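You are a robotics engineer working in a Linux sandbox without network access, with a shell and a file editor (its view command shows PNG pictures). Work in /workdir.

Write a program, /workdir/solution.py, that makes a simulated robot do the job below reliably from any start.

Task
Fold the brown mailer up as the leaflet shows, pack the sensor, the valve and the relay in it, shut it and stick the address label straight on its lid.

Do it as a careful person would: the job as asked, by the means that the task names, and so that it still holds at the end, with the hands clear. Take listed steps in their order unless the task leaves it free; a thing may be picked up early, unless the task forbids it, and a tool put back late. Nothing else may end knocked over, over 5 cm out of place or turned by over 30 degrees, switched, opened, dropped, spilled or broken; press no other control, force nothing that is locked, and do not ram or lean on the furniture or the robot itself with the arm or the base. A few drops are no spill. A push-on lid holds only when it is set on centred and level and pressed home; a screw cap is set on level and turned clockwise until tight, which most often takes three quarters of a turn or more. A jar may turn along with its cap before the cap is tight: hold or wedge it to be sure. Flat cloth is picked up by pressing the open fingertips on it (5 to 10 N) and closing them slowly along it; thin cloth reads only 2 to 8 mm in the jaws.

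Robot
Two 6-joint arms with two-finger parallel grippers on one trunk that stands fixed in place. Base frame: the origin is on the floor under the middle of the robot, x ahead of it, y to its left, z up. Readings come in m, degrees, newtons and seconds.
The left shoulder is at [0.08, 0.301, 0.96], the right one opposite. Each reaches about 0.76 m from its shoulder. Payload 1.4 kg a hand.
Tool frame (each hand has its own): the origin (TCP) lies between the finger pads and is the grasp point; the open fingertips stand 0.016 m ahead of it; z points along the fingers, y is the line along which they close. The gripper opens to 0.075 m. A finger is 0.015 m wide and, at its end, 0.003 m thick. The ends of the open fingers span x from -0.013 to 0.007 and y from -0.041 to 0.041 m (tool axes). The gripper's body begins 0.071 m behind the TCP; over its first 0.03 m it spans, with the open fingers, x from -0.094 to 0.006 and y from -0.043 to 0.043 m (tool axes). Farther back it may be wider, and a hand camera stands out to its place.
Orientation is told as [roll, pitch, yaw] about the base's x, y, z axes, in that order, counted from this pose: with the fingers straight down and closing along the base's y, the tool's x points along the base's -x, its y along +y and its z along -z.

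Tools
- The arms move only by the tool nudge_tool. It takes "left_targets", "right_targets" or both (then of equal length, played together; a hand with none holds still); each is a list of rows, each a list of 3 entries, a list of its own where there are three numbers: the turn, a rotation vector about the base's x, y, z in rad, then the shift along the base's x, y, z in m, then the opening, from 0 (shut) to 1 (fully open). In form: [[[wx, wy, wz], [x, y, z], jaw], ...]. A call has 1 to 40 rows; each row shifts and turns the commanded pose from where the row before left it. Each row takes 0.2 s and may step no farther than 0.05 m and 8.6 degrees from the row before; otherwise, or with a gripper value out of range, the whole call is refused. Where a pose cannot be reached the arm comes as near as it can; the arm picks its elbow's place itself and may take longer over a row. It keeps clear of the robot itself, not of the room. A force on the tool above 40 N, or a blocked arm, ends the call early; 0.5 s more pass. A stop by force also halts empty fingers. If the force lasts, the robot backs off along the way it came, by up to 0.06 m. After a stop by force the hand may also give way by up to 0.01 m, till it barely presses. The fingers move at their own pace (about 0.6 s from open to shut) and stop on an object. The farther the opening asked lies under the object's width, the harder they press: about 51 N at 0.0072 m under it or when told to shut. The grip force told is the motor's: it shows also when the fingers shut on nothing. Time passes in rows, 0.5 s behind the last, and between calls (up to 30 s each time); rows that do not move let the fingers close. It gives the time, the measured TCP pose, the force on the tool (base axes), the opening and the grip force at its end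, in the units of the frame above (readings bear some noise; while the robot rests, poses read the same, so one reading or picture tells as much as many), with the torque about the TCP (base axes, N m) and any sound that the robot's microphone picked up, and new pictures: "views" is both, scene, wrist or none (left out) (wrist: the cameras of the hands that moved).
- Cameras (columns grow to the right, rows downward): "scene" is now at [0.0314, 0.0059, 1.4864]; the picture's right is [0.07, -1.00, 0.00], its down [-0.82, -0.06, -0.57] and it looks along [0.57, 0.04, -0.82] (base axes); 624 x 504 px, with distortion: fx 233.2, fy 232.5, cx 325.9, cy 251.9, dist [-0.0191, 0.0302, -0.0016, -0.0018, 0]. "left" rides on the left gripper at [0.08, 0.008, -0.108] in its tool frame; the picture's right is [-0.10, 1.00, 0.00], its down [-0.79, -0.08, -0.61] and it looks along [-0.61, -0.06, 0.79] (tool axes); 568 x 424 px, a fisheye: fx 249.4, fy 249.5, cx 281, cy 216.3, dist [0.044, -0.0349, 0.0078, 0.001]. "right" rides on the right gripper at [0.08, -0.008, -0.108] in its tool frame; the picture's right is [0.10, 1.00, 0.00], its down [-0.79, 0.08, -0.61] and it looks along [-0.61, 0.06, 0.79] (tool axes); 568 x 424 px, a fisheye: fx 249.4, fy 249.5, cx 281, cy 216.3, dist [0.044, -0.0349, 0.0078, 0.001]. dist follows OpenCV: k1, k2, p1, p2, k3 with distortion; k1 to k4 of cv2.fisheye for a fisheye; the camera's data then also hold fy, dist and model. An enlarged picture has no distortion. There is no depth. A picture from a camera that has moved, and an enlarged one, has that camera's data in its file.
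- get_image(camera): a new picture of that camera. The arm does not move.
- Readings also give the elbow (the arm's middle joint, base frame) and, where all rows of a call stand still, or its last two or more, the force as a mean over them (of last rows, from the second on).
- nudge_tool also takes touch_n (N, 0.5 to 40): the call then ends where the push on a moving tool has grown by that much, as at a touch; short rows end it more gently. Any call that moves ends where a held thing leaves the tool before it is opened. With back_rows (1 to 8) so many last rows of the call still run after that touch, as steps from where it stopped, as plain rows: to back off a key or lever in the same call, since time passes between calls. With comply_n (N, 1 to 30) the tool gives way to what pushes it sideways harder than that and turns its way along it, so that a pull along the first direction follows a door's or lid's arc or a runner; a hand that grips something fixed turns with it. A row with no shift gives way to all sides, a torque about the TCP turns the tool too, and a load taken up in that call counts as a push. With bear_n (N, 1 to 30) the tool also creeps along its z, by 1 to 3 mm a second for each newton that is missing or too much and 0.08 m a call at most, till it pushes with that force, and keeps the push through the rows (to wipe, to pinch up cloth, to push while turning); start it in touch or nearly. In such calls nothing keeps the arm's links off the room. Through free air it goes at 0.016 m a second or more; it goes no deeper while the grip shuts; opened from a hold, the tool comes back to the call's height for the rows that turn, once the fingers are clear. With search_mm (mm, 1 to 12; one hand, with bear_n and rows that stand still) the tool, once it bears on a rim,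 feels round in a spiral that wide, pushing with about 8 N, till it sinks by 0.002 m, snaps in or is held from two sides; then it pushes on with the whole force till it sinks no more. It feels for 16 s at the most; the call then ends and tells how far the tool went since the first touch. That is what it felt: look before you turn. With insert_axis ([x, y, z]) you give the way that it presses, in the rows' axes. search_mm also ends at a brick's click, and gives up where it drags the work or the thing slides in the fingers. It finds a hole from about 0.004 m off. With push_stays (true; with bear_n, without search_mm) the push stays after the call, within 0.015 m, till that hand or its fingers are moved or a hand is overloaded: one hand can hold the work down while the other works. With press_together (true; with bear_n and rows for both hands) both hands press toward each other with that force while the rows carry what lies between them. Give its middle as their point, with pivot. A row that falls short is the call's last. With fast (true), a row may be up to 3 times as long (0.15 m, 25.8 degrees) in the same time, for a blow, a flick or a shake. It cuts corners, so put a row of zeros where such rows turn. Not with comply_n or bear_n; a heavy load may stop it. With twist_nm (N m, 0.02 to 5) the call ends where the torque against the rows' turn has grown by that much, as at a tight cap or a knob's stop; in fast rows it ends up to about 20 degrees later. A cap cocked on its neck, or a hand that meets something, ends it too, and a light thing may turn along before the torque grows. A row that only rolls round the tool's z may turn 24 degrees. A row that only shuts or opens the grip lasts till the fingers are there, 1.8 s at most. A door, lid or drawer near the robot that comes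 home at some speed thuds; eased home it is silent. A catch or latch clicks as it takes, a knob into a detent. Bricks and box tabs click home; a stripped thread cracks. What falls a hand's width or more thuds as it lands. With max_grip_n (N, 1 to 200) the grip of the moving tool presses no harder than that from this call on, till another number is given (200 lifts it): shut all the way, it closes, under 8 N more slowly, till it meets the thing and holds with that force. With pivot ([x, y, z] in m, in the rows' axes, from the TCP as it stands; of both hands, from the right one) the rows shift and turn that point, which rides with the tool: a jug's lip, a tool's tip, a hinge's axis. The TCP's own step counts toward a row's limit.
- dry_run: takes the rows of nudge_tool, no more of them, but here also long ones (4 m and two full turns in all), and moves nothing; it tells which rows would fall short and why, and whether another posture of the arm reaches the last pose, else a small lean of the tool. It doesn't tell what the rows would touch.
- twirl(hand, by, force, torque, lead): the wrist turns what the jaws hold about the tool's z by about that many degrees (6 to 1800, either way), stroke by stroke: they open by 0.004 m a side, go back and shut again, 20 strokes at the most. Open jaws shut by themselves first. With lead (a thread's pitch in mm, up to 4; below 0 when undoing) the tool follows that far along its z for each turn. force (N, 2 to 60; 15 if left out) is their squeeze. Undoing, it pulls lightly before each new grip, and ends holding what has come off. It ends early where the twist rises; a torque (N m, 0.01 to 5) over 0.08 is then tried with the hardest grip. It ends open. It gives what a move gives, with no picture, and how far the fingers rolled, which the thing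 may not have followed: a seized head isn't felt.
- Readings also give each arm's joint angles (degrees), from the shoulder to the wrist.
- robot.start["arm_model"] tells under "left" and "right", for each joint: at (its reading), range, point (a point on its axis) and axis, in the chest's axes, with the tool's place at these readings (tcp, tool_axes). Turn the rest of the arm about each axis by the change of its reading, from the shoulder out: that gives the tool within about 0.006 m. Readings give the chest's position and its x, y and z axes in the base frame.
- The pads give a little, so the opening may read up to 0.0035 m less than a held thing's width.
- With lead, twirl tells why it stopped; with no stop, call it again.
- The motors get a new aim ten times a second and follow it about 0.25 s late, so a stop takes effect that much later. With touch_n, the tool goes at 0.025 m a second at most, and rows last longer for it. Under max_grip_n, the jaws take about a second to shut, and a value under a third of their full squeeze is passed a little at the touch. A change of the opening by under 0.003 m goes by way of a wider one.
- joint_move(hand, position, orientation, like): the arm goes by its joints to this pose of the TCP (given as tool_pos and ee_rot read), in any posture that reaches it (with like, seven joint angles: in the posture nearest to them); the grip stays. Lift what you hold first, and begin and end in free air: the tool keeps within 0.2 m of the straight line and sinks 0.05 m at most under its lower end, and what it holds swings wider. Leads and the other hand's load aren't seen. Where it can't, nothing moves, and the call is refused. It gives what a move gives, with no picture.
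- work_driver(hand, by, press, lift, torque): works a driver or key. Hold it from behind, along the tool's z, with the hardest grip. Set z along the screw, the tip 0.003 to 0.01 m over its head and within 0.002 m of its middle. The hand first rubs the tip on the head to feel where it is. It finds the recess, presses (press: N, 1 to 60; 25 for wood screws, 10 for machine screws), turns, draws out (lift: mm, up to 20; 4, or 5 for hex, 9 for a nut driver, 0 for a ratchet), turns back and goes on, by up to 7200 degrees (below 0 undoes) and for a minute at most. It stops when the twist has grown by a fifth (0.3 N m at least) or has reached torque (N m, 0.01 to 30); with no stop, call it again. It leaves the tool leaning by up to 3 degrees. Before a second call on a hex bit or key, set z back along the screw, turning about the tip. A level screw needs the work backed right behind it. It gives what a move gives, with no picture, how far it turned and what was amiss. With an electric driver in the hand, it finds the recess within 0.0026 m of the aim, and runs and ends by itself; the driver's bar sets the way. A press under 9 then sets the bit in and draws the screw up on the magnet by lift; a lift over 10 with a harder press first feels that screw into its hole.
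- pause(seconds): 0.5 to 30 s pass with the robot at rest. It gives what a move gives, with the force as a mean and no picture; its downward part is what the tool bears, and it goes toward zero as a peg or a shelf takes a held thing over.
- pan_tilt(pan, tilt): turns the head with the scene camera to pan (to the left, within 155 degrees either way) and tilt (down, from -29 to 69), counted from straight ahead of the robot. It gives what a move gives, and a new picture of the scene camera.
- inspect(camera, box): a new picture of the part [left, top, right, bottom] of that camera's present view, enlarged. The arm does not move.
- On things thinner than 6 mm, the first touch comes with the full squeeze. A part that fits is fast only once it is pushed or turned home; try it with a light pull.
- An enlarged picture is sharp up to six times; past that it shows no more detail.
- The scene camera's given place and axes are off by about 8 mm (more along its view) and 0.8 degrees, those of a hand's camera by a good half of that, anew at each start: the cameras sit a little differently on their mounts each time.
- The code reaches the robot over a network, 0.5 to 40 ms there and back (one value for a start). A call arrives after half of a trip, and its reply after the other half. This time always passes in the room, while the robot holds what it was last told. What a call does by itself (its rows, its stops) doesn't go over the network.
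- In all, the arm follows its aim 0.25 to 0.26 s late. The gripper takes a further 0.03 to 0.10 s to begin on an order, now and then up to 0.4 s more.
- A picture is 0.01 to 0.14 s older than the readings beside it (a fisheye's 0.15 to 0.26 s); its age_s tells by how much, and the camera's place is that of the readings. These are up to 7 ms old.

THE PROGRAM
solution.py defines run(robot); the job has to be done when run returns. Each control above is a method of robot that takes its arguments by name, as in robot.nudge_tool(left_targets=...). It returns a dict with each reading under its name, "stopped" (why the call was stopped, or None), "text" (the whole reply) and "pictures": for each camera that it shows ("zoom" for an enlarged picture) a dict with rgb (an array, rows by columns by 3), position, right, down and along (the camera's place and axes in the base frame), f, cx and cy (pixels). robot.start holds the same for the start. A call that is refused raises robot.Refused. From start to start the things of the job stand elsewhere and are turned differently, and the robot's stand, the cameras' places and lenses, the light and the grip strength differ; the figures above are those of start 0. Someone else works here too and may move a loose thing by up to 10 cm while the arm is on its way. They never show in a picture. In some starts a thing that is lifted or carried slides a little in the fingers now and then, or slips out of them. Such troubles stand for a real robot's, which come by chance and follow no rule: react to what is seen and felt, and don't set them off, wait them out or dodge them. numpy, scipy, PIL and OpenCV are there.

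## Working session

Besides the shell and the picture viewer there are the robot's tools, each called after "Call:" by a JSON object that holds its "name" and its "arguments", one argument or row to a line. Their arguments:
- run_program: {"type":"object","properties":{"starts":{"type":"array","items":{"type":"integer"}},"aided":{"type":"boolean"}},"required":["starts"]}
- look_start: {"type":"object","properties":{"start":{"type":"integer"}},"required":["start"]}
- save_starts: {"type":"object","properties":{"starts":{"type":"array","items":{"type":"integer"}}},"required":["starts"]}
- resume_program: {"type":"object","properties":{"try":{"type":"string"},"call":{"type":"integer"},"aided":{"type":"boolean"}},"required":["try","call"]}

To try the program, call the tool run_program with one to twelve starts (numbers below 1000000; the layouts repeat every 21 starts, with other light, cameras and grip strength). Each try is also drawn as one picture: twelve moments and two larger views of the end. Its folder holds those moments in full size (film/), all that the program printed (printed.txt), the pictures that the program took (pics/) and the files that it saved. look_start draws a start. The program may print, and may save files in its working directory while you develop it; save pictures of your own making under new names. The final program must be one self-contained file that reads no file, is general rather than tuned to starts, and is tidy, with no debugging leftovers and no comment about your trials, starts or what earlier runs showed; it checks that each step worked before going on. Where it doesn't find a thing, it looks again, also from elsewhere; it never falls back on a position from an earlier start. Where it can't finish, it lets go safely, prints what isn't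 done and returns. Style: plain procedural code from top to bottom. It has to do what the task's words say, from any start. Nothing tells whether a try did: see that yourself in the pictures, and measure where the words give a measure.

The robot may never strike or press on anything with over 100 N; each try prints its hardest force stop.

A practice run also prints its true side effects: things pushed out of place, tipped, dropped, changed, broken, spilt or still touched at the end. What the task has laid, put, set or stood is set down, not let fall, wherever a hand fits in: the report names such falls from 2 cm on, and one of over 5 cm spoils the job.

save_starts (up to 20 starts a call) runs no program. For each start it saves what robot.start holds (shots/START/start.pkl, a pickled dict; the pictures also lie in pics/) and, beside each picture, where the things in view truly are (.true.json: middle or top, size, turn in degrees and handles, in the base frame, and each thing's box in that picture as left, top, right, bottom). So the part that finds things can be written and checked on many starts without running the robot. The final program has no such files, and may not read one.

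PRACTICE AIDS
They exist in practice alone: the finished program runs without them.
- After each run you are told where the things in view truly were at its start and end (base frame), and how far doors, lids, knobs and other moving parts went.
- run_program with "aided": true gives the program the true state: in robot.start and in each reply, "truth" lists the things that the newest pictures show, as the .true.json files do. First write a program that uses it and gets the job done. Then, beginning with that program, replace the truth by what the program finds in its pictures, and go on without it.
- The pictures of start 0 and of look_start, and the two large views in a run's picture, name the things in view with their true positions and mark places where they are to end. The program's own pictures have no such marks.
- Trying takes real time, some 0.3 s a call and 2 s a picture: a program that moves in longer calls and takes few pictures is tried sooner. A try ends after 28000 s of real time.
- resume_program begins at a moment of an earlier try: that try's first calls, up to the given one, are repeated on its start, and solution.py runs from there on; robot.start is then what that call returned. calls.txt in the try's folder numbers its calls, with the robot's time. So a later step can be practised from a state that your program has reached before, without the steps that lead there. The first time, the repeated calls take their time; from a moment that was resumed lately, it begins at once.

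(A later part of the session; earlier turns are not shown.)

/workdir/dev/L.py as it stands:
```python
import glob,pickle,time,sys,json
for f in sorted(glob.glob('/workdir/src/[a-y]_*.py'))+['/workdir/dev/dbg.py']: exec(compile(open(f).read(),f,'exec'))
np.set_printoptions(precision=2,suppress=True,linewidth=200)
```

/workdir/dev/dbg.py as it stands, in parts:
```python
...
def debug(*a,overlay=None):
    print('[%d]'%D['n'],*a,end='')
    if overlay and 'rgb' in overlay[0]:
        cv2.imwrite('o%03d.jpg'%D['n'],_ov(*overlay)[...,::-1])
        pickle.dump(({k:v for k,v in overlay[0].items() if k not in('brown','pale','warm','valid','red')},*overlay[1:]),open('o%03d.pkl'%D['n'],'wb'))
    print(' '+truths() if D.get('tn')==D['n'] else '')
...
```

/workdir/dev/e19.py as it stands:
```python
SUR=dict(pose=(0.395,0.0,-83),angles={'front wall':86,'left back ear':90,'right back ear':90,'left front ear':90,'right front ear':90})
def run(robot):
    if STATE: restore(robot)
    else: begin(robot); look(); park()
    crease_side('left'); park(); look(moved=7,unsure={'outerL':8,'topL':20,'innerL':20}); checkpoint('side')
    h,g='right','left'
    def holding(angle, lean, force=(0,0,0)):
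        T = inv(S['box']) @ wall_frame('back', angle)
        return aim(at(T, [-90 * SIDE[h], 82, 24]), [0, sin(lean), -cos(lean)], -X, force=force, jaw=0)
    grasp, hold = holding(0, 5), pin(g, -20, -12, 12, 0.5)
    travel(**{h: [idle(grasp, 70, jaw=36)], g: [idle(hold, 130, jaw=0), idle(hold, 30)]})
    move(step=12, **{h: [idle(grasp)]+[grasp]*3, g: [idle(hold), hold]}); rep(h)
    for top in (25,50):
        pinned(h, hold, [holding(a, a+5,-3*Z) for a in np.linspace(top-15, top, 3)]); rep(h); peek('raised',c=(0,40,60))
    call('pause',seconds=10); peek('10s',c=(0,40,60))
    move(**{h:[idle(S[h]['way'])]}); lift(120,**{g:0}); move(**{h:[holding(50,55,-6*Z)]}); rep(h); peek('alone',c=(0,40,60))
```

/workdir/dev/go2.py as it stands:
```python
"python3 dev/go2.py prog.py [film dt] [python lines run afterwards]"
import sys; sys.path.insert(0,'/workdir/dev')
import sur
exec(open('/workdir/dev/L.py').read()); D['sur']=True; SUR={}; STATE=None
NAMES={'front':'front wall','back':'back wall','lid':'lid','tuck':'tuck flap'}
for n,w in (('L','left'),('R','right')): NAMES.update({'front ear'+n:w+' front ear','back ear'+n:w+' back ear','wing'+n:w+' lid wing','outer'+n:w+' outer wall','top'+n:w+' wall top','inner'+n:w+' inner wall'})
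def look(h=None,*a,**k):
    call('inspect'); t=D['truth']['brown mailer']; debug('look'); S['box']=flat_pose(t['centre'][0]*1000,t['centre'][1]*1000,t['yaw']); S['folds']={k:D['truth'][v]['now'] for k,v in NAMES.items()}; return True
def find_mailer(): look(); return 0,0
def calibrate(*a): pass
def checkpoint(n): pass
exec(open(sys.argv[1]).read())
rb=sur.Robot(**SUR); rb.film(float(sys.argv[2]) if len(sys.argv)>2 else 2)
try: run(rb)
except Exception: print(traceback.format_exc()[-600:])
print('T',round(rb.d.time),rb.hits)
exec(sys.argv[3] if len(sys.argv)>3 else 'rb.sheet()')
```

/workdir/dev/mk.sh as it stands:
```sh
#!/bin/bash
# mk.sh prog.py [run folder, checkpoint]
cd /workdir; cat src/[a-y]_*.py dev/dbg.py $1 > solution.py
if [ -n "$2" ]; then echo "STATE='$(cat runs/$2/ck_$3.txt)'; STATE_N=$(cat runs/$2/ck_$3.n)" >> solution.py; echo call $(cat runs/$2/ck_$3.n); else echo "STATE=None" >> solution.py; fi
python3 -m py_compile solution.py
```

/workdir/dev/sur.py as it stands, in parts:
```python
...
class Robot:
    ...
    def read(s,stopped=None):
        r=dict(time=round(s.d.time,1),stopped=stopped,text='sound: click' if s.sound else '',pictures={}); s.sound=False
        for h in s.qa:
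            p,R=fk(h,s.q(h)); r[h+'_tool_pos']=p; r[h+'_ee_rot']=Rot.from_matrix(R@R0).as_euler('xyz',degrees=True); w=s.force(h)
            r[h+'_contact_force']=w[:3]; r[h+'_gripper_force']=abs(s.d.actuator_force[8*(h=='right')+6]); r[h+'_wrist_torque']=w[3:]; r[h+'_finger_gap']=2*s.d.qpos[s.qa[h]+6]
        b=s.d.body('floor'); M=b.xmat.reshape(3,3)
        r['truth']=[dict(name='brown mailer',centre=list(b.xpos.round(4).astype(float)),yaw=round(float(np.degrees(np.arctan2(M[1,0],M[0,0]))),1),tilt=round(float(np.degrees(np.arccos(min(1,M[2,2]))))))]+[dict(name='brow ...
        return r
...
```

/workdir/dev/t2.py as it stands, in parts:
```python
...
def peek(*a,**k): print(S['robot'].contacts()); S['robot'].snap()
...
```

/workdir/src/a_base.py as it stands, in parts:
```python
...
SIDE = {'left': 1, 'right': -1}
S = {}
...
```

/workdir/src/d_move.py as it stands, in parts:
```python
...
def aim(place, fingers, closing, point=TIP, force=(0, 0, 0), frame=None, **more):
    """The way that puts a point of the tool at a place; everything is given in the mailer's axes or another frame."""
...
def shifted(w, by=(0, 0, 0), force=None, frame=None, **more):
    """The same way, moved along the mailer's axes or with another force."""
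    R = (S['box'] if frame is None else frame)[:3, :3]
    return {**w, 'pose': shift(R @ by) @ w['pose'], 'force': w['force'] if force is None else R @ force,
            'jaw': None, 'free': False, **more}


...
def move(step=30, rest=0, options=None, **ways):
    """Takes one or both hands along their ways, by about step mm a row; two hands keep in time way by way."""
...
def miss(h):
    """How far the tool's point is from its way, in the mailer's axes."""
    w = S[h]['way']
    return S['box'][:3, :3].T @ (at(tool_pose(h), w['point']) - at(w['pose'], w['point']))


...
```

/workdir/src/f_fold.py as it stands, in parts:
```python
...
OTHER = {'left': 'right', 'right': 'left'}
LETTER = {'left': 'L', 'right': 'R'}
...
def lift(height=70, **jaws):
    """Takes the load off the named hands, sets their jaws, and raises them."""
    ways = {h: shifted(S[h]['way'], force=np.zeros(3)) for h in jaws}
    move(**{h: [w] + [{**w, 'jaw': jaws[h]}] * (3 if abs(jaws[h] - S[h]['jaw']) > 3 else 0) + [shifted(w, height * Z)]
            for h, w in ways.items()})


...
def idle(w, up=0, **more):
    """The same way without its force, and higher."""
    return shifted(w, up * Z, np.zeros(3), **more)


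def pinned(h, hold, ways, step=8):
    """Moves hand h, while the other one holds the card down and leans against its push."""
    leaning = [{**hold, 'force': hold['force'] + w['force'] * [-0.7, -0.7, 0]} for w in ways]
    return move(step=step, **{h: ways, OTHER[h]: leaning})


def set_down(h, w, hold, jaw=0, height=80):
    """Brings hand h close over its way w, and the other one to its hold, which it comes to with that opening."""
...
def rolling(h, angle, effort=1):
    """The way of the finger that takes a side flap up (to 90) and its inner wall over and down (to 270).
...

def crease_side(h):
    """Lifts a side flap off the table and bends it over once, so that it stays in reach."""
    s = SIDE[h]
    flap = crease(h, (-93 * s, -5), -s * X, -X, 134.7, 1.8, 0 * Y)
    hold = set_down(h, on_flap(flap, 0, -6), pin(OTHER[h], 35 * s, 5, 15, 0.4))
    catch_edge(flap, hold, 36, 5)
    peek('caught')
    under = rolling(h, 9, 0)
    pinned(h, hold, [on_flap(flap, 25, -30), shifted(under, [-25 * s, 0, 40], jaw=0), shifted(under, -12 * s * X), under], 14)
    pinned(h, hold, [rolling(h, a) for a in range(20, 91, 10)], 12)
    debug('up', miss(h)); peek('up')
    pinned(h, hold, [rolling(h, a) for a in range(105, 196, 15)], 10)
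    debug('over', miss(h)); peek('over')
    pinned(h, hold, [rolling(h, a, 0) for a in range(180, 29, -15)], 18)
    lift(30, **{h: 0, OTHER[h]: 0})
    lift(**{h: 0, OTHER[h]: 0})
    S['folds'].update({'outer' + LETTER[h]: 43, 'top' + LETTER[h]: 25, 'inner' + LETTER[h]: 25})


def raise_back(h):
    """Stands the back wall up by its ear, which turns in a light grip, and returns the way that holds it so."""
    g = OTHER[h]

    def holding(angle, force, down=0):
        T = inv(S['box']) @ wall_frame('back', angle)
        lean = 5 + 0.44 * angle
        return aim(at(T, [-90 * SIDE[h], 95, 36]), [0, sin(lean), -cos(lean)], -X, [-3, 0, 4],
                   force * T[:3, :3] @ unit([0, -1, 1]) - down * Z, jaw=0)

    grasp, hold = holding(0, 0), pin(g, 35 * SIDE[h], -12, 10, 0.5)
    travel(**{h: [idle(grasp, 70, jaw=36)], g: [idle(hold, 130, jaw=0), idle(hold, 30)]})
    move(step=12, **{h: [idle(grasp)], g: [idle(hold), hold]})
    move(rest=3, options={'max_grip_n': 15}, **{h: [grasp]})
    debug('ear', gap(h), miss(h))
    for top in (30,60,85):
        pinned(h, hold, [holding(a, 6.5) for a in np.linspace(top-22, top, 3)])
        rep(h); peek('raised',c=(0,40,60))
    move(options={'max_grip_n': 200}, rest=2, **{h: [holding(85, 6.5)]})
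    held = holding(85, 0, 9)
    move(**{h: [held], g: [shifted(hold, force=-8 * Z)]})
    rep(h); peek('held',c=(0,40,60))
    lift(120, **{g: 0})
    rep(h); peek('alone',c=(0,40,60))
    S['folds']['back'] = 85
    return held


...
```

```bash
cd /workdir; cat dev/sur.py | cut -c1-260
```

```text
"""Offline stand-in for the robot and the blank (own rough model)."""
import numpy as np, mujoco, cv2, copy
from scipy.spatial.transform import Rotation as Rot
from scipy.spatial import ConvexHull
K={}; exec(open('/workdir/dev/core2.py').read(),K)
ik,fk,chain,R0=K['ik'],K['fk'],K['chain'],K['R0']
KP=np.array([80,80,80,10,10,10.]); KD=np.array([5,5,5,1.0,0.8,0.5]); FR=np.radians(K['BAND'])*KP
def rect(x0,x1,y0,y1): return [(x0,y0),(x1,y0),(x1,y1),(x0,y1)]
def panels():
    P=[('floor',None,None,None,0,[rect(-93,93,-59,59)])]
    P+=[('front wall','floor',(0,-59),(-1,0),180,[rect(-90,90,-123.5,-60.5)]),('back wall','floor',(0,59),(1,0),180,[rect(-90,90,60.5,123.5)]),
        ('lid','back wall',(0,124),(1,0),165,[rect(-82.7,82.7,125,239)]),
        ('tuck flap','lid',(0,239),(1,0),155,[[(-77.5,240),(77.5,240),(77.5,281),(72,294),(60,299),(-60,299),(-72,294),(-77.5,281)]])]
    for s,n in ((-1,'left'),(1,'right')):
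        m=lambda L:[(s*x,y) for x,y in L]; ax=(0,-s)
        ear=[(91,62.5),(141,62.5),(144,66),(144,107),(120,119.5),(91,121)]
        P+=[(n+' front ear','front wall',(s*90,0),ax,58,[m([(x,-y) for x,y in ear])]),(n+' back ear','back wall',(s*90,0),ax,58,[m(ear)]),
            (n+' outer wall','floor',(s*93,0),ax,121,[m([(94.5,-59),(99,-60.5),(158.5,-60.5),(158.5,60.5),(99,60.5),(94.5,59)])]),
            (n+' wall top',n+' outer wall',(s*158.5,0),ax,113,[m(rect(158.5,165,-56.5,56.5))]),
            (n+' inner wall',n+' wall top',(s*165,0),ax,113,[m([(165,-56.5),(227.7,-53.7),(227.7,53.7),(165,56.5)])]),
            (n+' lid wing','lid',(s*82.7,0),ax,107,[m([(83.5,126),(95,128),(108,136),(123,153),(138,176),(138,214.5),(83.5,233)])])]
    return P
PAN=panels()
def fmt(a): return ' '.join('%.6g'%x for x in np.ravel(a))
def quat(R): return fmt(np.roll(Rot.from_matrix(R).as_quat(),1))
def cyl(a,b,r,n=10):
    a,b=np.array(a,float),np.array(b,float); d=(b-a)/np.linalg.norm(b-a); u=np.cross(d,[.3,.5,.8]); u/=np.linalg.norm(u); v=np.cross(d,u)
    t=np.arange(n)*2*np.pi/n; c=r*(np.outer(np.cos(t),u)+np.outer(np.sin(t),v)); return np.vstack([a+c,b+c])
def box(x0,x1,y0,y1,z0,z1): return np.array([(x,y,z) for x in(x0,x1) for y in(y0,y1) for z in(z0,z1)],float)
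def sec(z,x0,x1,y0,y1): return [(x,y,z) for x in(x0,x1) for y in(y0,y1)]
FSEC=[sec(16,-6,6,0,2.5),sec(-8,-27,6.5,0.5,7),sec(-24,-43,7,2,15),sec(-46,-72,7,3.5,29),sec(-62,-96,7,4,29)]
class Refused(Exception): pass
class Robot:
    Refused=Refused
    def __init__(s,pose=(0.37,0,-90),k=0.0075,mu_t=0.47,mu_f=1.0,mu_c=0.35,offs=None,angles={},q0=None,dens=0.5,parts=()):
        s.mesh=[]; s.col=[]
        def geom(V,col,extra='',name=None):
            s.mesh.append(np.array(V,float)/1000); s.col.append(col); i=len(s.mesh)-1
            return f'<geom type="mesh" mesh="m{i}" name="{name or "g"}#{i}" {extra}/>'
        def arm(h):
            g=K['SIGN'][h]; ct='contype="%d" conaffinity="%d" priority="2" friction="%g 0.005 0.0001" condim="4"'%((2,5,mu_f) if g>0 else (4,3,mu_f))
            J=lambda i,ax:f'<joint name="{h}{i}" axis="{fmt(ax)}" damping="{KD[i]}" frictionloss="{FR[i]}" armature="{0.03 if i<3 else 0.004}" solreffriction="0.004 1" solimpfriction="0.99 0.999 0.001"/>'
            Bd=lambda p,m:f'<body pos="{fmt(np.array(p)/1000)}" gravcomp="1">'+f'<inertial pos="0 0 0" mass="{m}" diaginertia="0.002 0.002 0.002"/>'
            dk,wh=(70,70,80),(225,225,235)
            x=Bd((60,300*g,960),0.3)+J(0,(0,0,-g))+Bd((20,0,0),0.8)+J(1,(0,1,0))+geom(cyl((0,0,0),(0,0,264),38),wh,ct,h+' upper')
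            x+=Bd((0,0,264),1.0)+J(2,(0,1,0))+geom(cyl((40,0,55),(245,0,60),32),wh,ct,h+' forearm')
            x+=Bd((245,0,60),0.5)+J(3,(0,1,0))+geom(cyl((0,-35,0),(0,35,0),32),dk,ct,h+' j4')+geom(cyl((JM[0],0,-74),(JM[1],0,-74),32),dk,ct,h+' j5')+geom(cyl((10,0,0),(JM[0]+15,0,-60),26),dk,ct,h+' j45')
            x+=Bd((0,0,-74),0.35)+J(4,(g,0,0))+Bd((0,0,0),0.4)+J(5,(0,0,g))
            x+=f'<body name="{h}tcp" pos="{fmt(R0@[0.044,0,0.1663])}" quat="{quat(R0)}" gravcomp="1"><inertial pos="-0.04 0 -0.1" mass="0.4" diaginertia="0.001 0.001 0.001"/>'
            x+=geom(cyl((-44,0,-84),(-44,0,-192),31),dk,ct,h+' wrist')+geom(box(-96,7,-45,45,-84,-62),dk,ct,h+' palm')+geom(box(-94,-72,-17,17,-110,-84),dk,ct,h+' palm2')
            x+=geom(cyl((75,0,-120),(102,0,-120),14,6),(60,60,160),ct,h+' cam')+geom(box(0,80,-5,5,-126,-118),(60,60,160),ct,h+' post')
            for f in(1,-1):
                x+=f'<body gravcomp="1"><inertial pos="0 0 -0.03" mass="0.06" diaginertia="1e-4 1e-4 1e-4"/><joint name="{h}f{f}" type="slide" axis="0 {f} 0" damping="60" armature="0.5" range="0 0.0375"/>'
                for a,b in zip(FSEC,FSEC[1:]): x+=geom(np.array(a+b)*[1,f,1],(50,50,55) if f>0 else (100,60,60),ct,h+(' tip' if a is FSEC[0] else ' finger'))
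                x+='</body>'
            return x+'</body>'*7
        def pan(name):
            n,par,o,ax,w,polys=next(p for p in PAN if p[0]==name)
            x=f'<body name="{n}" pos="{pose[0]} {pose[1]} 0.7415" euler="0 0 {np.radians(pose[2])}"><freejoint/>' if par is None else f'<body name="{n}"><joint name="{n}" pos="{o[0]/1000} {o[1]/1000} 0" axis="{ax[0]} {ax[1]} 0" stiffness="{k*w}" damping="{k*w*
            for pl in polys: x+=geom([(a,b,z) for a,b in pl for z in(-1.5,1.5)],(190,150,100),f'density="{dens/0.003}" contype="1" conaffinity="15" friction="{mu_c}"',n)
            return x+''.join(pan(p[0]) for p in PAN if p[1]==name)+'</body>'
        JM=(30,92)
        body=arm('left')+arm('right')+pan('floor')
        for nm,size,p,yaw,col in parts:
            body+=f'<body name="{nm}" pos="{p[0]} {p[1]} {0.74+size[2]/2000}" euler="0 0 {np.radians(yaw)}"><freejoint/>'+geom(box(-size[0]/2,size[0]/2,-size[1]/2,size[1]/2,-size[2]/2,size[2]/2),col,'mass="0.04" contype="1" conaffinity="15" friction="0.5"',nm)
        xml=f'''<mujoco><compiler angle="radian"/><option timestep="0.002" integrator="implicitfast" cone="elliptic" impratio="10"><flag multiccd="enable"/></option>
<default><geom solref="0.005 1" solimp="0.95 0.99 0.001"/></default><asset>{''.join(f'<mesh name="m{i}" vertex="{fmt(V)}"/>' for i,V in enumerate(s.mesh))}</asset>
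<worldbody><geom name="table#" type="plane" size="1 1 1" pos="0 0 0.74" contype="8" conaffinity="7" priority="1" friction="{mu_t}"/>{body}</worldbody>
<contact>{''.join(f'<exclude body1="{n} outer wall" body2="{n} inner wall"/>' for n in('left','right'))}</contact>
<equality>{''.join(f'<joint joint1="{h}f1" joint2="{h}f-1" solref="0.004 1"/>' for h in('left','right'))}</equality>
<actuator>{''.join(''.join(f'<position joint="{h}{i}" kp="{KP[i]}"/>' for i in range(6))+''.join(f'<position joint="{h}f{f}" kp="14000" forcerange="-51 51"/>' for f in(1,-1)) for h in('left','right'))}</actuator></mujoco>'''
        s.m=m=mujoco.MjModel.from_xml_string(xml); s.d=d=mujoco.MjData(m)
        s.off=np.array([0,0,90,90,90,0.]); s.offs=offs or {h:np.zeros(6) for h in('left','right')}
        s.qa={h:m.joint(h+'0').qposadr[0] for h in('left','right')}; s.cmd={}; s.jaw={}; s.jt={}; s.qt={}
        for h in s.qa:
            s.cmd[h]=(np.array([0.30,0.33*K['SIGN'][h],0.955]),R0.copy()); s.qt[h]=ik(h,*s.cmd[h]); s.jaw[h]=s.jt[h]=1.
            d.qpos[s.qa[h]:s.qa[h]+8]=np.r_[np.radians(s.qt[h]-s.off+s.offs[h]),0.0375,0.0375]
        s.hn=[p[0] for p in PAN[1:]]; s.ha=np.array([m.joint(n).qposadr[0] for n in s.hn]); s.latched=set(); s.hj=np.array([m.joint(n).id for n in s.hn]); s.k0=m.jnt_stiffness[s.hj].copy(); s.amax=np.array([max(12.5,(abs(angles.get(n,0))+7)/0.56) for n in s.hn
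        for n,a in angles.items(): d.qpos[m.joint(n).qposadr[0]]=m.qpos_spring[m.joint(n).qposadr[0]]=np.radians(a)
        s.frames=[]; s.fdt=None; s.hits={}; s.calls=0; s.hull=[ConvexHull(m.mesh_vert[m.mesh_vertadr[i]:m.mesh_vertadr[i]+m.mesh_vertnum[i]]) for i in range(m.nmesh)]
        s.tick(10); s.start=s.read()
    def save(s): return copy.deepcopy((s.d.qpos.copy(),s.d.qvel.copy(),s.m.qpos_spring.copy(),s.amax,s.cmd,s.jaw,s.jt,s.qt,s.latched,s.d.time))
    def load(s,st):
        s.d.qpos[:],s.d.qvel[:],s.m.qpos_spring[:],s.amax,s.cmd,s.jaw,s.jt,s.qt,s.latched,s.d.time=copy.deepcopy(st); s.tick(1); s.start=s.read()
    def tick(s,n,goal=None):
        m,d=s.m,s.d; goal=goal or {h:ik(h,*s.cmd[h]) for h in s.qa}
        for _ in range(n):
            for j,h in enumerate(s.qa):
                s.qt[h]=s.qt[h]+(goal[h]-s.qt[h])*0.15; s.jt[h]+=np.clip(s.jaw[h]-s.jt[h],-0.033,0.033)
                d.ctrl[8*j:8*j+8]=np.r_[np.radians(s.qt[h]-s.off+s.offs[h]),[s.jt[h]*0.0375-(0.0036 if s.jt[h]<0.005 else 0)]*2]
            mujoco.mj_step(m,d,10)
            a=np.degrees(d.qpos[s.ha]); r=np.degrees(m.qpos_spring[s.ha]); el=0.44*s.amax+7; r2=np.clip(r,np.minimum(a-np.maximum(el,0.44*a+7),1e9),a+el)
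            m.qpos_spring[s.ha]=np.radians(r2); s.amax=np.maximum(s.amax,abs(a)); m.jnt_stiffness[s.hj]=s.k0*np.minimum(1,(12.5+s.hard*(s.amax-12.5))/(0.44*s.amax+7))
            for n_ in('left','right'):
                i=[s.hn.index(n_+x) for x in(' outer wall',' wall top',' inner wall')]
                if n_ not in s.latched and a[i[1]]+a[i[2]]>176 and abs(a[i[0]]-90)<6: s.latched.add(n_); s.sound=True
                if n_ in s.latched:
                    m.qpos_spring[s.ha[i]]=np.pi/2
                    for x in i: m.jnt_stiffness[m.joint(s.hn[x]).id]=3.
            f=np.zeros(6)
            if int(d.time*50+.5)%3==0:
              for i in range(d.ncon):
                g=sorted(m.geom(x).name.split('#')[0] for x in d.contact.geom[i])
                if any(x.split()[-1] in('upper','forearm','j4','j5','j45','wrist','palm','palm2','cam','post','finger') for x in g):
                    mujoco.mj_contactForce(m,d,i,f); key=' / '.join(g)
                    if f[0]>0.3: s.warn(key,f[0])
            if s.fdt and d.time>=s.fnext: s.snap(); s.fnext=d.time+s.fdt
    sound=False; hard=0.0
    def film(s,dt): s.fdt=dt; s.fnext=s.d.time; s.frames=[]
    def snap(s,tag=''): s.frames.append((s.d.geom_xpos.copy(),s.d.geom_xmat.copy(),'%.1f %s'%(s.d.time,tag)))
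    def q(s,h): return np.degrees(s.d.qpos[s.qa[h]:s.qa[h]+6])+s.off-s.offs[h]
    def force(s,h):
        P,ax,p,R=chain(h,s.q(h)); J=np.cross(ax,p-P); v=s.m.joint(h+'0').dofadr[0]; return np.r_[-np.linalg.lstsq(J,KP*np.radians(s.qt[h]-s.q(h))-KD*s.d.qvel[v:v+6],rcond=None)[0],0,0,0]
    def read(s,stopped=None):
        r=dict(time=round(s.d.time,1),stopped=stopped,text='sound: click' if s.sound else '',pictures={}); s.sound=False
        for h in s.qa:
            p,R=fk(h,s.q(h)); r[h+'_tool_pos']=p; r[h+'_ee_rot']=Rot.from_matrix(R@R0).as_euler('xyz',degrees=True); w=s.force(h)
            r[h+'_contact_force']=w[:3]; r[h+'_gripper_force']=abs(s.d.actuator_force[8*(h=='right')+6]); r[h+'_wrist_torque']=w[3:]; r[h+'_finger_gap']=2*s.d.qpos[s.qa[h]+6]
        b=s.d.body('floor'); M=b.xmat.reshape(3,3)
        r['truth']=[dict(name='brown mailer',centre=list(b.xpos.round(4).astype(float)),yaw=round(float(np.degrees(np.arctan2(M[1,0],M[0,0]))),1),tilt=round(float(np.degrees(np.arccos(min(1,M[2,2]))))))]+[dict(name='brown mailer '+n,now=round(float(np.degrees(
        return r
    def nudge_tool(s,left_targets=None,right_targets=None,**kw):
        T={h:t for h,t in(('left',left_targets),('right',right_targets)) if t}; s.calls+=1
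        if 'max_grip_n' in kw:
            for h in T:
                for f in (6,7): s.m.actuator_forcerange[8*(h=='right')+f]=np.array([-1,1])*min(51,kw['max_grip_n'])
        for i in range(len(next(iter(T.values())))):
            for _ in range(5):
                for h in T:
                    w,t,s.jaw[h]=T[h][i]; s.cmd[h]=(s.cmd[h][0]+np.array(t)/5,K['rv'](np.array(w)/5)@s.cmd[h][1])
                s.tick(2)
            s.guard()
            if max(np.linalg.norm(s.force(h)[:3]) for h in T)>40:
                for h in T: s.cmd[h]=fk(h,s.q(h))
                s.tick(25); return s.read('force')
        s.tick(28); return s.read()
    def guard(s):
        if not hasattr(s,'d2'): s.d2=mujoco.MjData(s.m); s.gg={h:[g for g in range(s.m.ngeom) if s.m.geom_contype[g]==c and s.m.geom(g).name.split('#')[0].split()[-1] not in('tip','finger')] for h,c in(('left',2),('right',4))}
        d=s.d2; m=s.m
        for h in s.qa:
            q=ik(h,*s.cmd[h]); d.qpos[s.qa[h]:s.qa[h]+6]=np.radians(q-s.off); p,R=fk(h,s.q(h))
            o=max(np.linalg.norm(p-s.cmd[h][0])/0.11,np.degrees(Rot.from_matrix(R@s.cmd[h][1].T).magnitude())/22)
            if o>1 and np.linalg.norm(s.d.qvel[m.joint(h+'0').dofadr[0]:][:6])<0.3: s.warn('BLOCK '+h,o)
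            mg=min((q-K['LO']).min(),(K['HI']-q).min())
            if mg<2: s.warn('LIMIT %s q%d'%(h,np.argmin(np.minimum(q-K['LO'],K['HI']-q))+1),2-mg)
        for a in s.gg['left']:
            for b in s.gg['right']:
                if np.linalg.norm(d.geom_xpos[a]-d.geom_xpos[b])<m.geom_rbound[a]+m.geom_rbound[b]+0.02:
                    x=mujoco.mj_geomDistance(m,d,a,b,0.03,None)
                    if x<0.008 and x!=0: s.warn('GUARD '+m.geom(a).name.split('#')[0]+'/'+m.geom(b).name.split('#')[0],8-1000*x)
        for h in s.qa:
            for g in s.gg[h]:
                P=s.hull[m.geom_dataid[g]].points@d.geom_xmat[g].reshape(3,3).T+d.geom_xpos[g]; k=(abs(P[:,1])<0.2)&(P[:,2]<1.0)
                if k.any() and P[k,0].min()<s.bodyx: s.warn('BODY '+m.geom(g).name.split('#')[0],1000*(s.bodyx-P[k,0].min()))
    bodyx=0.16
    def warn(s,k,v):
        if v>s.hits.get(k,(0,))[0]: s.hits[k]=(round(float(v),1),round(s.d.time))
    def pause(s,seconds): s.tick(int(min(seconds,2)*50)); return s.read()
    def inspect(s,**kw): return s.read()
    get_image=inspect
    def draw(s,fr,az,el,c,sc,W=400,H=330):
        xp,xm,tag=fr; v=np.array([K['cd'](el)*K['cd'](az),K['cd'](el)*K['sd'](az),-K['sd'](el)]); r=np.cross(v,[0,0,1.]); r/=np.linalg.norm(r); dn=np.cross(v,r)
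        im=np.full((H,W,3),205,'u1'); zb=np.full((H,W),1e9,'f4'); Lg=-v*0.6+[0.2,0.3,0.7]
        for g in range(1,s.m.ngeom):
            i=s.m.geom_dataid[g]; hl=s.hull[i]; M=xm[g].reshape(3,3); P=(hl.points@M.T+xp[g]-c)@np.array([r,dn,v]).T*sc+[W/2,H/2,0]; N=hl.equations[:,:3]@M.T
            for t,n in zip(hl.simplices,N):
                if n@v>-1e-3: continue
                Q=P[t]; x0,y0=np.maximum(Q[:,:2].min(0).astype(int)-1,0); x1,y1=np.minimum(Q[:,:2].max(0).astype(int)+2,[W,H])
                if x1<=x0 or y1<=y0: continue
                mk=np.zeros((y1-y0,x1-x0),'u1'); cv2.fillConvexPoly(mk,((Q[:,:2]-[x0,y0])*16).astype('i4'),1,8,4)
                z=np.clip(Q[0,2]-((np.arange(x0,x1)[None]-Q[0,0])*(n@r)+(np.arange(y0,y1)[:,None]-Q[0,1])*(n@dn))/(n@v),Q[:,2].min(),Q[:,2].max())
                ok=(mk>0)&(z<zb[y0:y1,x0:x1]); zb[y0:y1,x0:x1][ok]=z[ok]; im[y0:y1,x0:x1][ok]=np.clip(np.array(s.col[i])*(0.65+0.45*(n@Lg)),0,255)
        e=np.zeros((H,W),bool); e[1:]|=abs(np.diff(zb,axis=0))>6; e[:,1:]|=abs(np.diff(zb,axis=1))>6; im[e]=(im[e]*0.35).astype('u1')
        cv2.putText(im,tag,(3,13),0,0.45,(200,0,0)); return im
    def sheet(s,views=((0,35),),c=(0.37,0,0.83),sc=850,cols=4,n=12,out='/workdir/scratch/m.png',**kw):
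        F=s.frames if len(s.frames)<=n else [s.frames[int(i)] for i in np.linspace(0,len(s.frames)-1,n)]
        I=[s.draw(f,*v,np.array(c),sc,**kw) for f in F for v in views]; I+=[I[0]*0]*(-len(I)%cols)
        cv2.imwrite(out,np.vstack([np.hstack(I[i:i+cols]) for i in range(0,len(I),cols)])[...,::-1])
def contacts(s,thr=0.4):
    f=np.zeros(6); o={}
    for i in range(s.d.ncon):
        g=' / '.join(sorted(s.m.geom(x).name.split('#')[0] for x in s.d.contact.geom[i])); mujoco.mj_contactForce(s.m,s.d,i,f)
        if f[0]>thr and 'table' not in g: o[g]=round(o.get(g,0)+float(f[0]),1)
    return o
Robot.contacts=contacts
```

```bash
cd /workdir; python3 - <<'E'
p='src/f_fold.py'; s=open(p).read()
old=s[s.index("def crease_side(h):"):s.index("def raise_back(h):")]
new='''def raise_side(h):
    """Gets a finger under a side flap while the other hand lifts the mailer by its front wall, and stands the flap up.

    Returns the way of that other hand.
    """
    s, g = SIDE[h], OTHER[h]
    under = shifted(rolling(h, 10, 0), -20 * Y, jaw=0)
    beside = shifted(under, -14 * s * X, jaw=0)
    hold = set_down(h, beside, aim([12 * s, -61, 38], [-0.45 * s, 0, -1], -s * Y, force=-2 * Z, jaw=0), jaw=36)
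    move(step=10, **{h: [beside], g: [idle(hold, 34)]})
    debug('lifted'); peek('lifted')
    move(step=8, **{h: [shifted(under, 3 * s * X)]})
    hold = shifted(hold, force=-12 * Z)
    move(step=8, **{h: [shifted(rolling(h, a, e), -20 * Y) for a, e in ((12, 0.3), (20, 0.8))], g: [idle(hold, 17), idle(hold)]})
    pinned(h, hold, [shifted(rolling(h, a), (a - 90) * 0.3 * Y) for a in range(24, 91, 11)], 12)
    debug('up', miss(h)); peek('up')
    return hold


def crease_side(h):
    """Bends a side flap over once, so that it stays in reach."""
    hold = raise_side(h)
    pinned(h, hold, [rolling(h, a) for a in range(105, 196, 15)], 10)
    debug('over', miss(h)); peek('over')
    pinned(h, hold, [rolling(h, a, 0) for a in range(180, 29, -15)], 18)
    lift(**{h: 0, OTHER[h]: 36})
    S['folds'].update({'outer' + LETTER[h]: 43, 'top' + LETTER[h]: 25, 'inner' + LETTER[h]: 25})


'''
s=s.replace(old,new); open(p,'w').write(s)
E
python3 dev/go2.py dev/e19.py 2.2 "rb.sheet(views=((10,25),),n=25,cols=5,W=300,H=230,sc=650)" | cut -c1-200 | tail -30
```

```text
[1] look | front=86 Lfrontear=90 Lbackear=90 Rfrontear=90 Rbackear=90 box[395.   0. 742.] y-83 t0
[4] look | front=86 Lfrontear=90 Lbackear=90 Rfrontear=90 Rbackear=90 box[0. 0. 2.] y-0 t0
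[6] lifted | front=84 lid=1 Lfrontear=90 Lbackear=90 Rfrontear=90 Rbackear=90 box[-1. -3. 28.] y0 t6
[7] lifted | front=84 lid=1 Lfrontear=90 Lbackear=90 Rfrontear=90 Rbackear=90 box[-1. -3. 28.] y0 t6
[10] up [ 0.56 -7.96 -3.62] | front=90 Lfrontear=90 Lbackear=90 Louter=80 Lwalltop=6 Linner=5 Rfrontear=90 Rbackear=90 box[ 0. -4.  1.] y-0 t0
[11] up | front=90 Lfrontear=90 Lbackear=90 Louter=80 Lwalltop=6 Linner=5 Rfrontear=90 Rbackear=90 box[ 0. -4.  1.] y-0 t0
[12] over [-6.76 -5.94 -5.27] | front=90 Lfrontear=90 Lbackear=90 Louter=90 Lwalltop=101 Linner=10 Rfrontear=90 Rbackear=90 box[ 1. -4.  1.] y0 t0
[13] over | front=90 Lfrontear=90 Lbackear=90 Louter=90 Lwalltop=101 Linner=10 Rfrontear=90 Rbackear=90 box[ 1. -4.  1.] y0 t0
[17] look | front=86 Lfrontear=90 Lbackear=90 Louter=43 Lwalltop=50 Rfrontear=90 Rbackear=90 box[ 1. -4.  2.] y0 t0
[19]  r at [90.03 80.16 23.55] miss [ 0.03 -1.84 -0.45] rot [-0.36 -0.2   0.01] F [0.4  0.78 3.44] gap 1.7 grip 51
[20]  r at [90.37 71.06 29.45] miss [ 0.37  0.72 -2.16] rot [-0.1  0.2 -0.1] F [-0.97  6.45 -3.64] gap 1.8 grip 51
[21] raised | front=86 back=21 Lfrontear=90 Lbackear=90 Louter=43 Lwalltop=50 Rfrontear=90 Rbackear=90 box[ 0. -0.  1.] y-0 t0
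[22]  r at [91.59 58.53 32.24] miss [ 1.59  1.98 -1.34] rot [-0.07  0.19 -0.35] F [0.51 3.87 3.76] gap 1.7 grip 51
[23] raised | front=86 back=42 Lfrontear=90 Lbackear=90 Louter=43 Lwalltop=50 Rfrontear=90 Rbackear=90 box[ 1. -1.  1.] y-1 t0
[25] 10s | front=86 back=39 Lfrontear=90 Lbackear=90 Louter=43 Lwalltop=50 Rfrontear=90 Rbackear=90 box[ 1. -1.  1.] y-1 t0
[28]  r at [93.01 58.14 32.24] miss [ 3.01  1.59 -1.34] rot [ 0.54 -0.39 -0.72] F [0.34 2.64 6.9 ] gap 1.7 grip 51
[29] alone | front=86 back=30 Lfrontear=90 Lbackear=90 Louter=43 Lwalltop=50 Rfrontear=90 Rbackear=90 box[ 2. -8.  2.] y-1 t0
T 51 {'front wall / right finger': (10.1, 22), 'right back ear / right finger': (9.8, 48), 'GUARD left j5/right j5': (0.8, 48)}
```

View /workdir/scratch/m.png

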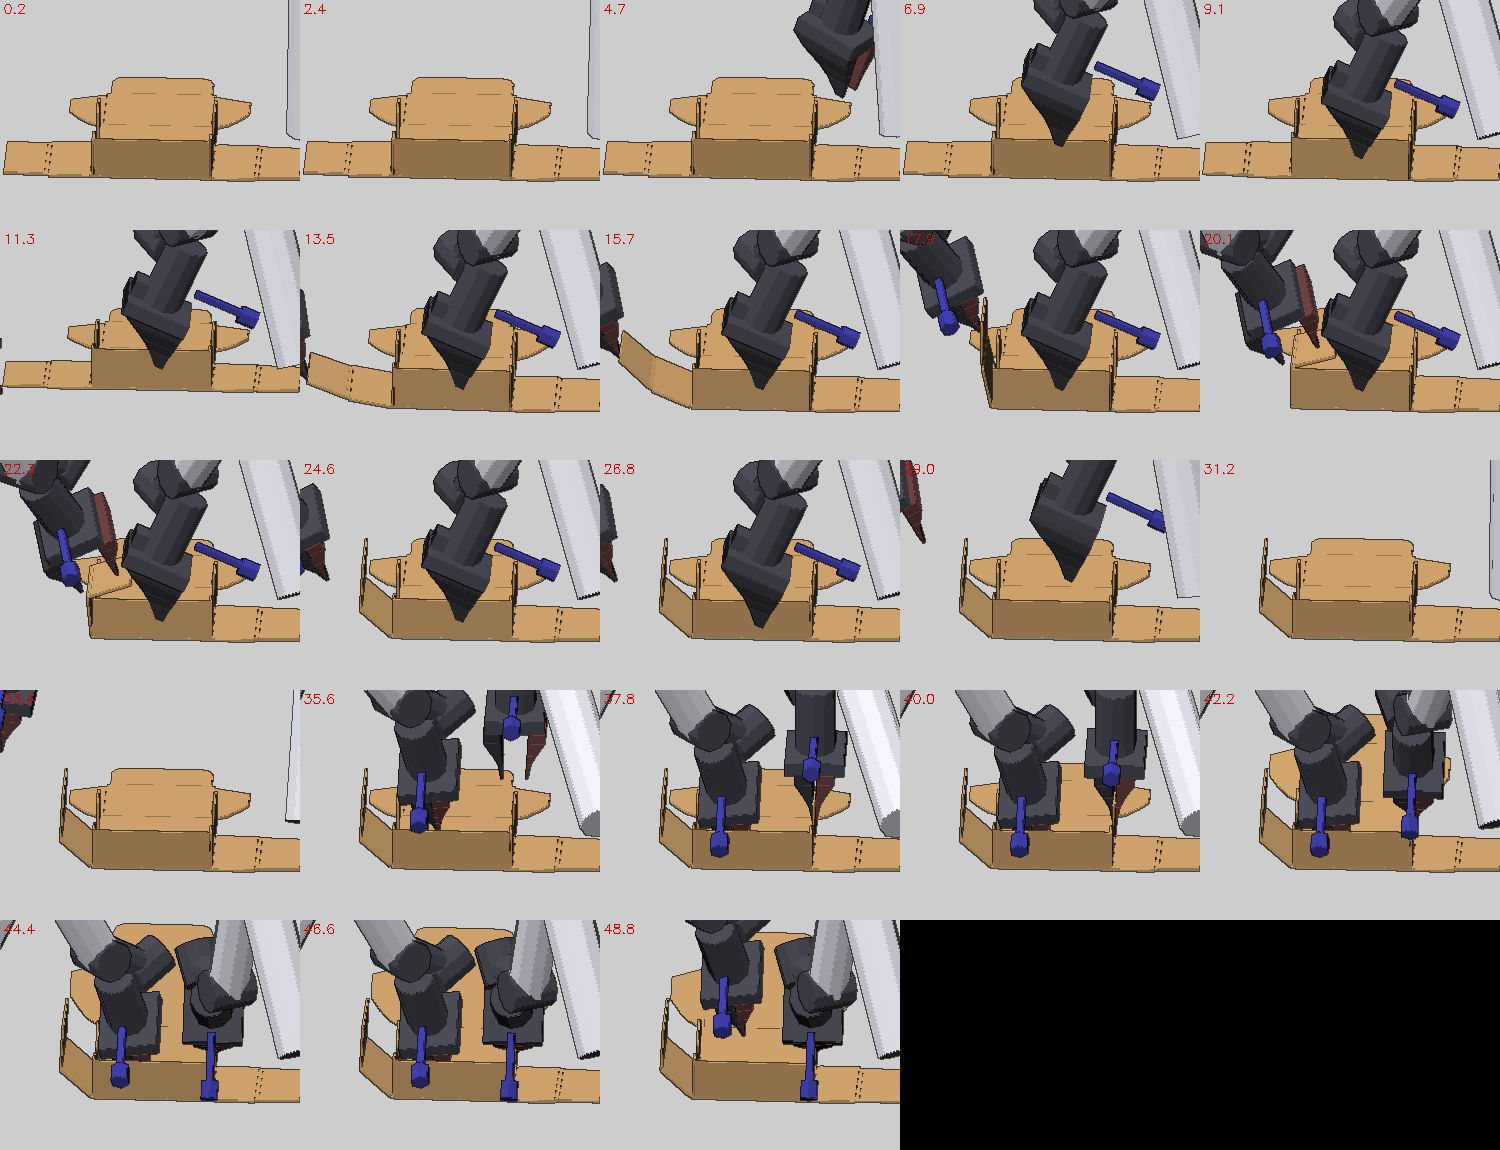

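```bash
cd /workdir; sed -i 's/aim(\[12 \* s, -61, 38\]/aim([20 * s, -61, 38]/' src/f_fold.py; sed -i 's/lift(120,\*\*{g:0}); /lift(20,**{g:0}); move(**{g:[shifted(S[g]["way"],[-20,0,110])]}); /' dev/e19.py; dev/mk.sh dev/e19.py 040_start1 ears
```

```text
call 111
```

Call:
{"name": "resume_program", "arguments": {
  "try": "040_start1",
  "call": 111,
  "aided": true
}}

```text
start 1: the program ran to its end; ended at 289 s after 32 calls; force stops 0; side effects: parcel right back ear is still touched; picture: runs/043_start1/film.png
truly, at the start (base frame, m): brown mailer middle [0.411, 0.009, 0.741], turned -79.0 degrees; sensor middle [0.532, 0.277, 0.748], turned 169.0 degrees; brown mailer inside top [0.415, 0.01, 0.743], turned -79.0 degrees; valve middle [0.412, 0.402, 0.749], turned -170.0 degrees; relay middle [0.496, 0.401, 0.75], turned -95.0 degrees; address label middle [0.513, -0.358, 0.815], turned -112.0 degrees; brown mailer left inner wall middle [0.375, 0.203, 0.741], turned to 0.0 degrees (shut 90.0, open 0.0); brown mailer left wall top middle [0.381, 0.168, 0.741], turned to 0.0 degrees (shut 90.0, open 0.0); brown mailer left outer wall middle [0.388, 0.133, 0.741], turned to -0.0 degrees (shut 90.0, open 0.0); brown mailer left front ear middle [0.301, 0.107, 0.741], turned to -0.0 degrees (shut 90.0, open 0.0); brown mailer left back ear middle [0.478, 0.14, 0.741], turned to 0.0 degrees (shut 90.0, open 0.0); label feeder middle [0.548, -0.372, 0.777], turned -112.0 degrees; brown mailer left lid wing middle [0.57, 0.147, 0.741], turned to 0.0 degrees (shut 90.0, open 0.0); brown mailer front wall middle [0.321, -0.008, 0.741], turned to 0.0 degrees (shut 90.0, open 0.0); brown mailer right inner wall middle [0.447, -0.185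, 0.741], turned to 0.0 degrees (shut 90.0, open 0.0); brown mailer back wall middle [0.501, 0.026, 0.741], turned to -0.0 degrees (shut 90.0, open 0.0)
truly, at the end (base frame, m): brown mailer middle [0.391, 0.004, 0.741], turned -84.0 degrees; brown mailer inside top [0.395, 0.004, 0.743], turned -84.0 degrees; valve middle [0.412, 0.402, 0.749], turned -170.0 degrees; relay middle [0.496, 0.401, 0.75], turned -95.0 degrees; address label middle [0.513, -0.358, 0.815], turned -112.0 degrees; brown mailer right back ear middle [0.459, -0.079, 0.782], turned to 90.9 degrees (shut 90.0, open 0.0); brown mailer right outer wall middle [0.405, -0.122, 0.742], turned to 0.0 degrees (shut 90.0, open 0.0); brown mailer right front ear middle [0.366, -0.089, 0.775], turned to 91.7 degrees (shut 90.0, open 0.0); brown mailer right wall top middle [0.409, -0.157, 0.742], turned to -0.0 degrees (shut 90.0, open 0.0); brown mailer back wall middle [0.471, 0.012, 0.767], turned to 50.4 degrees (shut 90.0, open 0.0); brown mailer left inner wall middle [0.377, 0.135, 0.827], turned to 3.4 degrees (shut 90.0, open 0.0); brown mailer right lid wing middle [0.539, -0.087, 0.836], turned to 0.1 degrees (shut 90.0, open 0.0); brown mailer right inner wall middle [0.413, -0.192, 0.742], turned to -0.0 degrees (shut 90.0, open 0.0); brown mailer left front ear middle [0.346, 0.089, 0.775], turned to 89.7 degrees (shut 90.0, open 0.0); brown mailer front wall middle [0.33, -0.003, 0.774], turned to 85.5 degrees (shut 90.0, open 0.0); brown mailer left wall top middle [0.376, 0.141, 0.792], turned to 50.2 degrees (shut 90.0, open 0.0)
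truly, parts that move: brown mailer left inner wall turns from 90 (shut) to 0 (open) degrees: 0 at the start, 0 to 16.5 on the way, 3.4 at the end; brown mailer left wall top turns from 90 (shut) to 0 (open) degrees: 0 at the start, 0 to 98.8 on the way, 50.2 at the end; brown mailer left outer wall turns from 90 (shut) to 0 (open) degrees: -0 at the start, -0 to 88.3 on the way, 46.3 at the end; brown mailer left front ear turns from 90 (shut) to 0 (open) degrees: -0 at the start, -0 to 92 on the way, 89.7 at the end; brown mailer left back ear turns from 90 (shut) to 0 (open) degrees: 0 at the start, 0 to 89.3 on the way, 89.3 at the end; brown mailer left lid wing turns from 90 (shut) to 0 (open) degrees: 0 at the start, 0 to 0 on the way, 0 at the end; brown mailer front wall turns from 90 (shut) to 0 (open) degrees: 0 at the start, 0 to 90.3 on the way, 85.5 at the end; brown mailer right inner wall turns from 90 (shut) to 0 (open) degrees: 0 at the start, 0 to 0 on the way, -0 at the end
[114] look left [-2.6 -0.3 -0.3  0.1 -0.6  2.6 -0.6 -0.6  0.3] 0.93 | front=86 Rfrontear=92 Lfrontear=92 Rbackear=94 box[-8. -7.  2.] y1 t0
[119] lifted | front=84 Rfrontear=92 Lfrontear=92 Rbackear=94 box[-4. -8. 28.] y0 t6
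[120] lifted | front=84 Rfrontear=92 Lfrontear=92 Rbackear=94 box[-4. -8. 28.] y0 t6
[123] up [-0.5 -9.8 -7.8] | Linner=6 front=90 Lwalltop=6 Rfrontear=92 Louter=78 Lfrontear=92 Lbackear=89 box[-5. -8.  2.] y0 t0
[124] up | Linner=6 front=90 Lwalltop=6 Rfrontear=92 Louter=78 Lfrontear=92 Lbackear=89 box[-5. -8.  2.] y0 t0
[125] over [-1.2 -7.4 -6.7] | Lwalltop=99 Linner=16 Lfrontear=92 front=90 Louter=88 Rfrontear=92 Lbackear=89 box[-5. -8.  1.] y0 t0
[126] over | Lwalltop=99 Linner=16 Lfrontear=92 front=90 Louter=88 Rfrontear=92 Lbackear=89 box[-5. -8.  1.] y0 t0
[130] look None [ 2.4 -0.1 -1.  -0.   0.   0.  -0.   0.  -0.   7.8  4.  -5.5] 0.93 | Linner=3 Lwalltop=50 Louter=47 Rfrontear=92 Lfrontear=90 Lbackear=89 box[-5. -8.  2.] y0 t0
CHECKPOINT side call 130 t 260.9
[132]  r at [88.8 76.1 28.4] miss [-1.2 -5.9  4.4] rot [-0.5 -0.4  0.2] F [-0.2  2.   6.3] gap 1.6 grip 58
[133]  r at [89.3 62.8 33. ] miss [-0.7 -7.5  1.4] rot [-1.7  0.5  0.4] F [-1.2  1.5  4.9] gap 1.6 grip 58
[134] raised | Rbackear=89 front=86 Lfrontear=90 Louter=47 Rfrontear=92 back=24 Lwalltop=50 box[-7. -8.  1.] y1 t0
[135]  r at [90.9 48.4 31.9] miss [ 0.9 -8.2 -1.7] rot [-1.7 -0.2 -0.1] F [ 1.1 -5.6 11.9] gap 1.6 grip 58
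[136] raised | Rbackear=90 front=86 Lfrontear=90 Rfrontear=92 Louter=47 back=49 Lbackear=89 box[-7. -8.  1.] y1 t0
[138] 10s | Rbackear=91 front=86 Lfrontear=90 Rfrontear=92 Louter=47 back=50 Lbackear=89 box[-6. -7.  1.] y1 t0
[142]  r at [90.4 50.3 31.5] miss [ 0.4 -6.3 -2.1] rot [-0.2 -0.6 -0. ] F [ 0.6 -2.4 11.2] gap 1.6 grip 58
[143] alone | Rbackear=91 Rfrontear=92 back=50 Linner=3 Lfrontear=90 front=86 box[-7. -6.  1.] y1 t0
```

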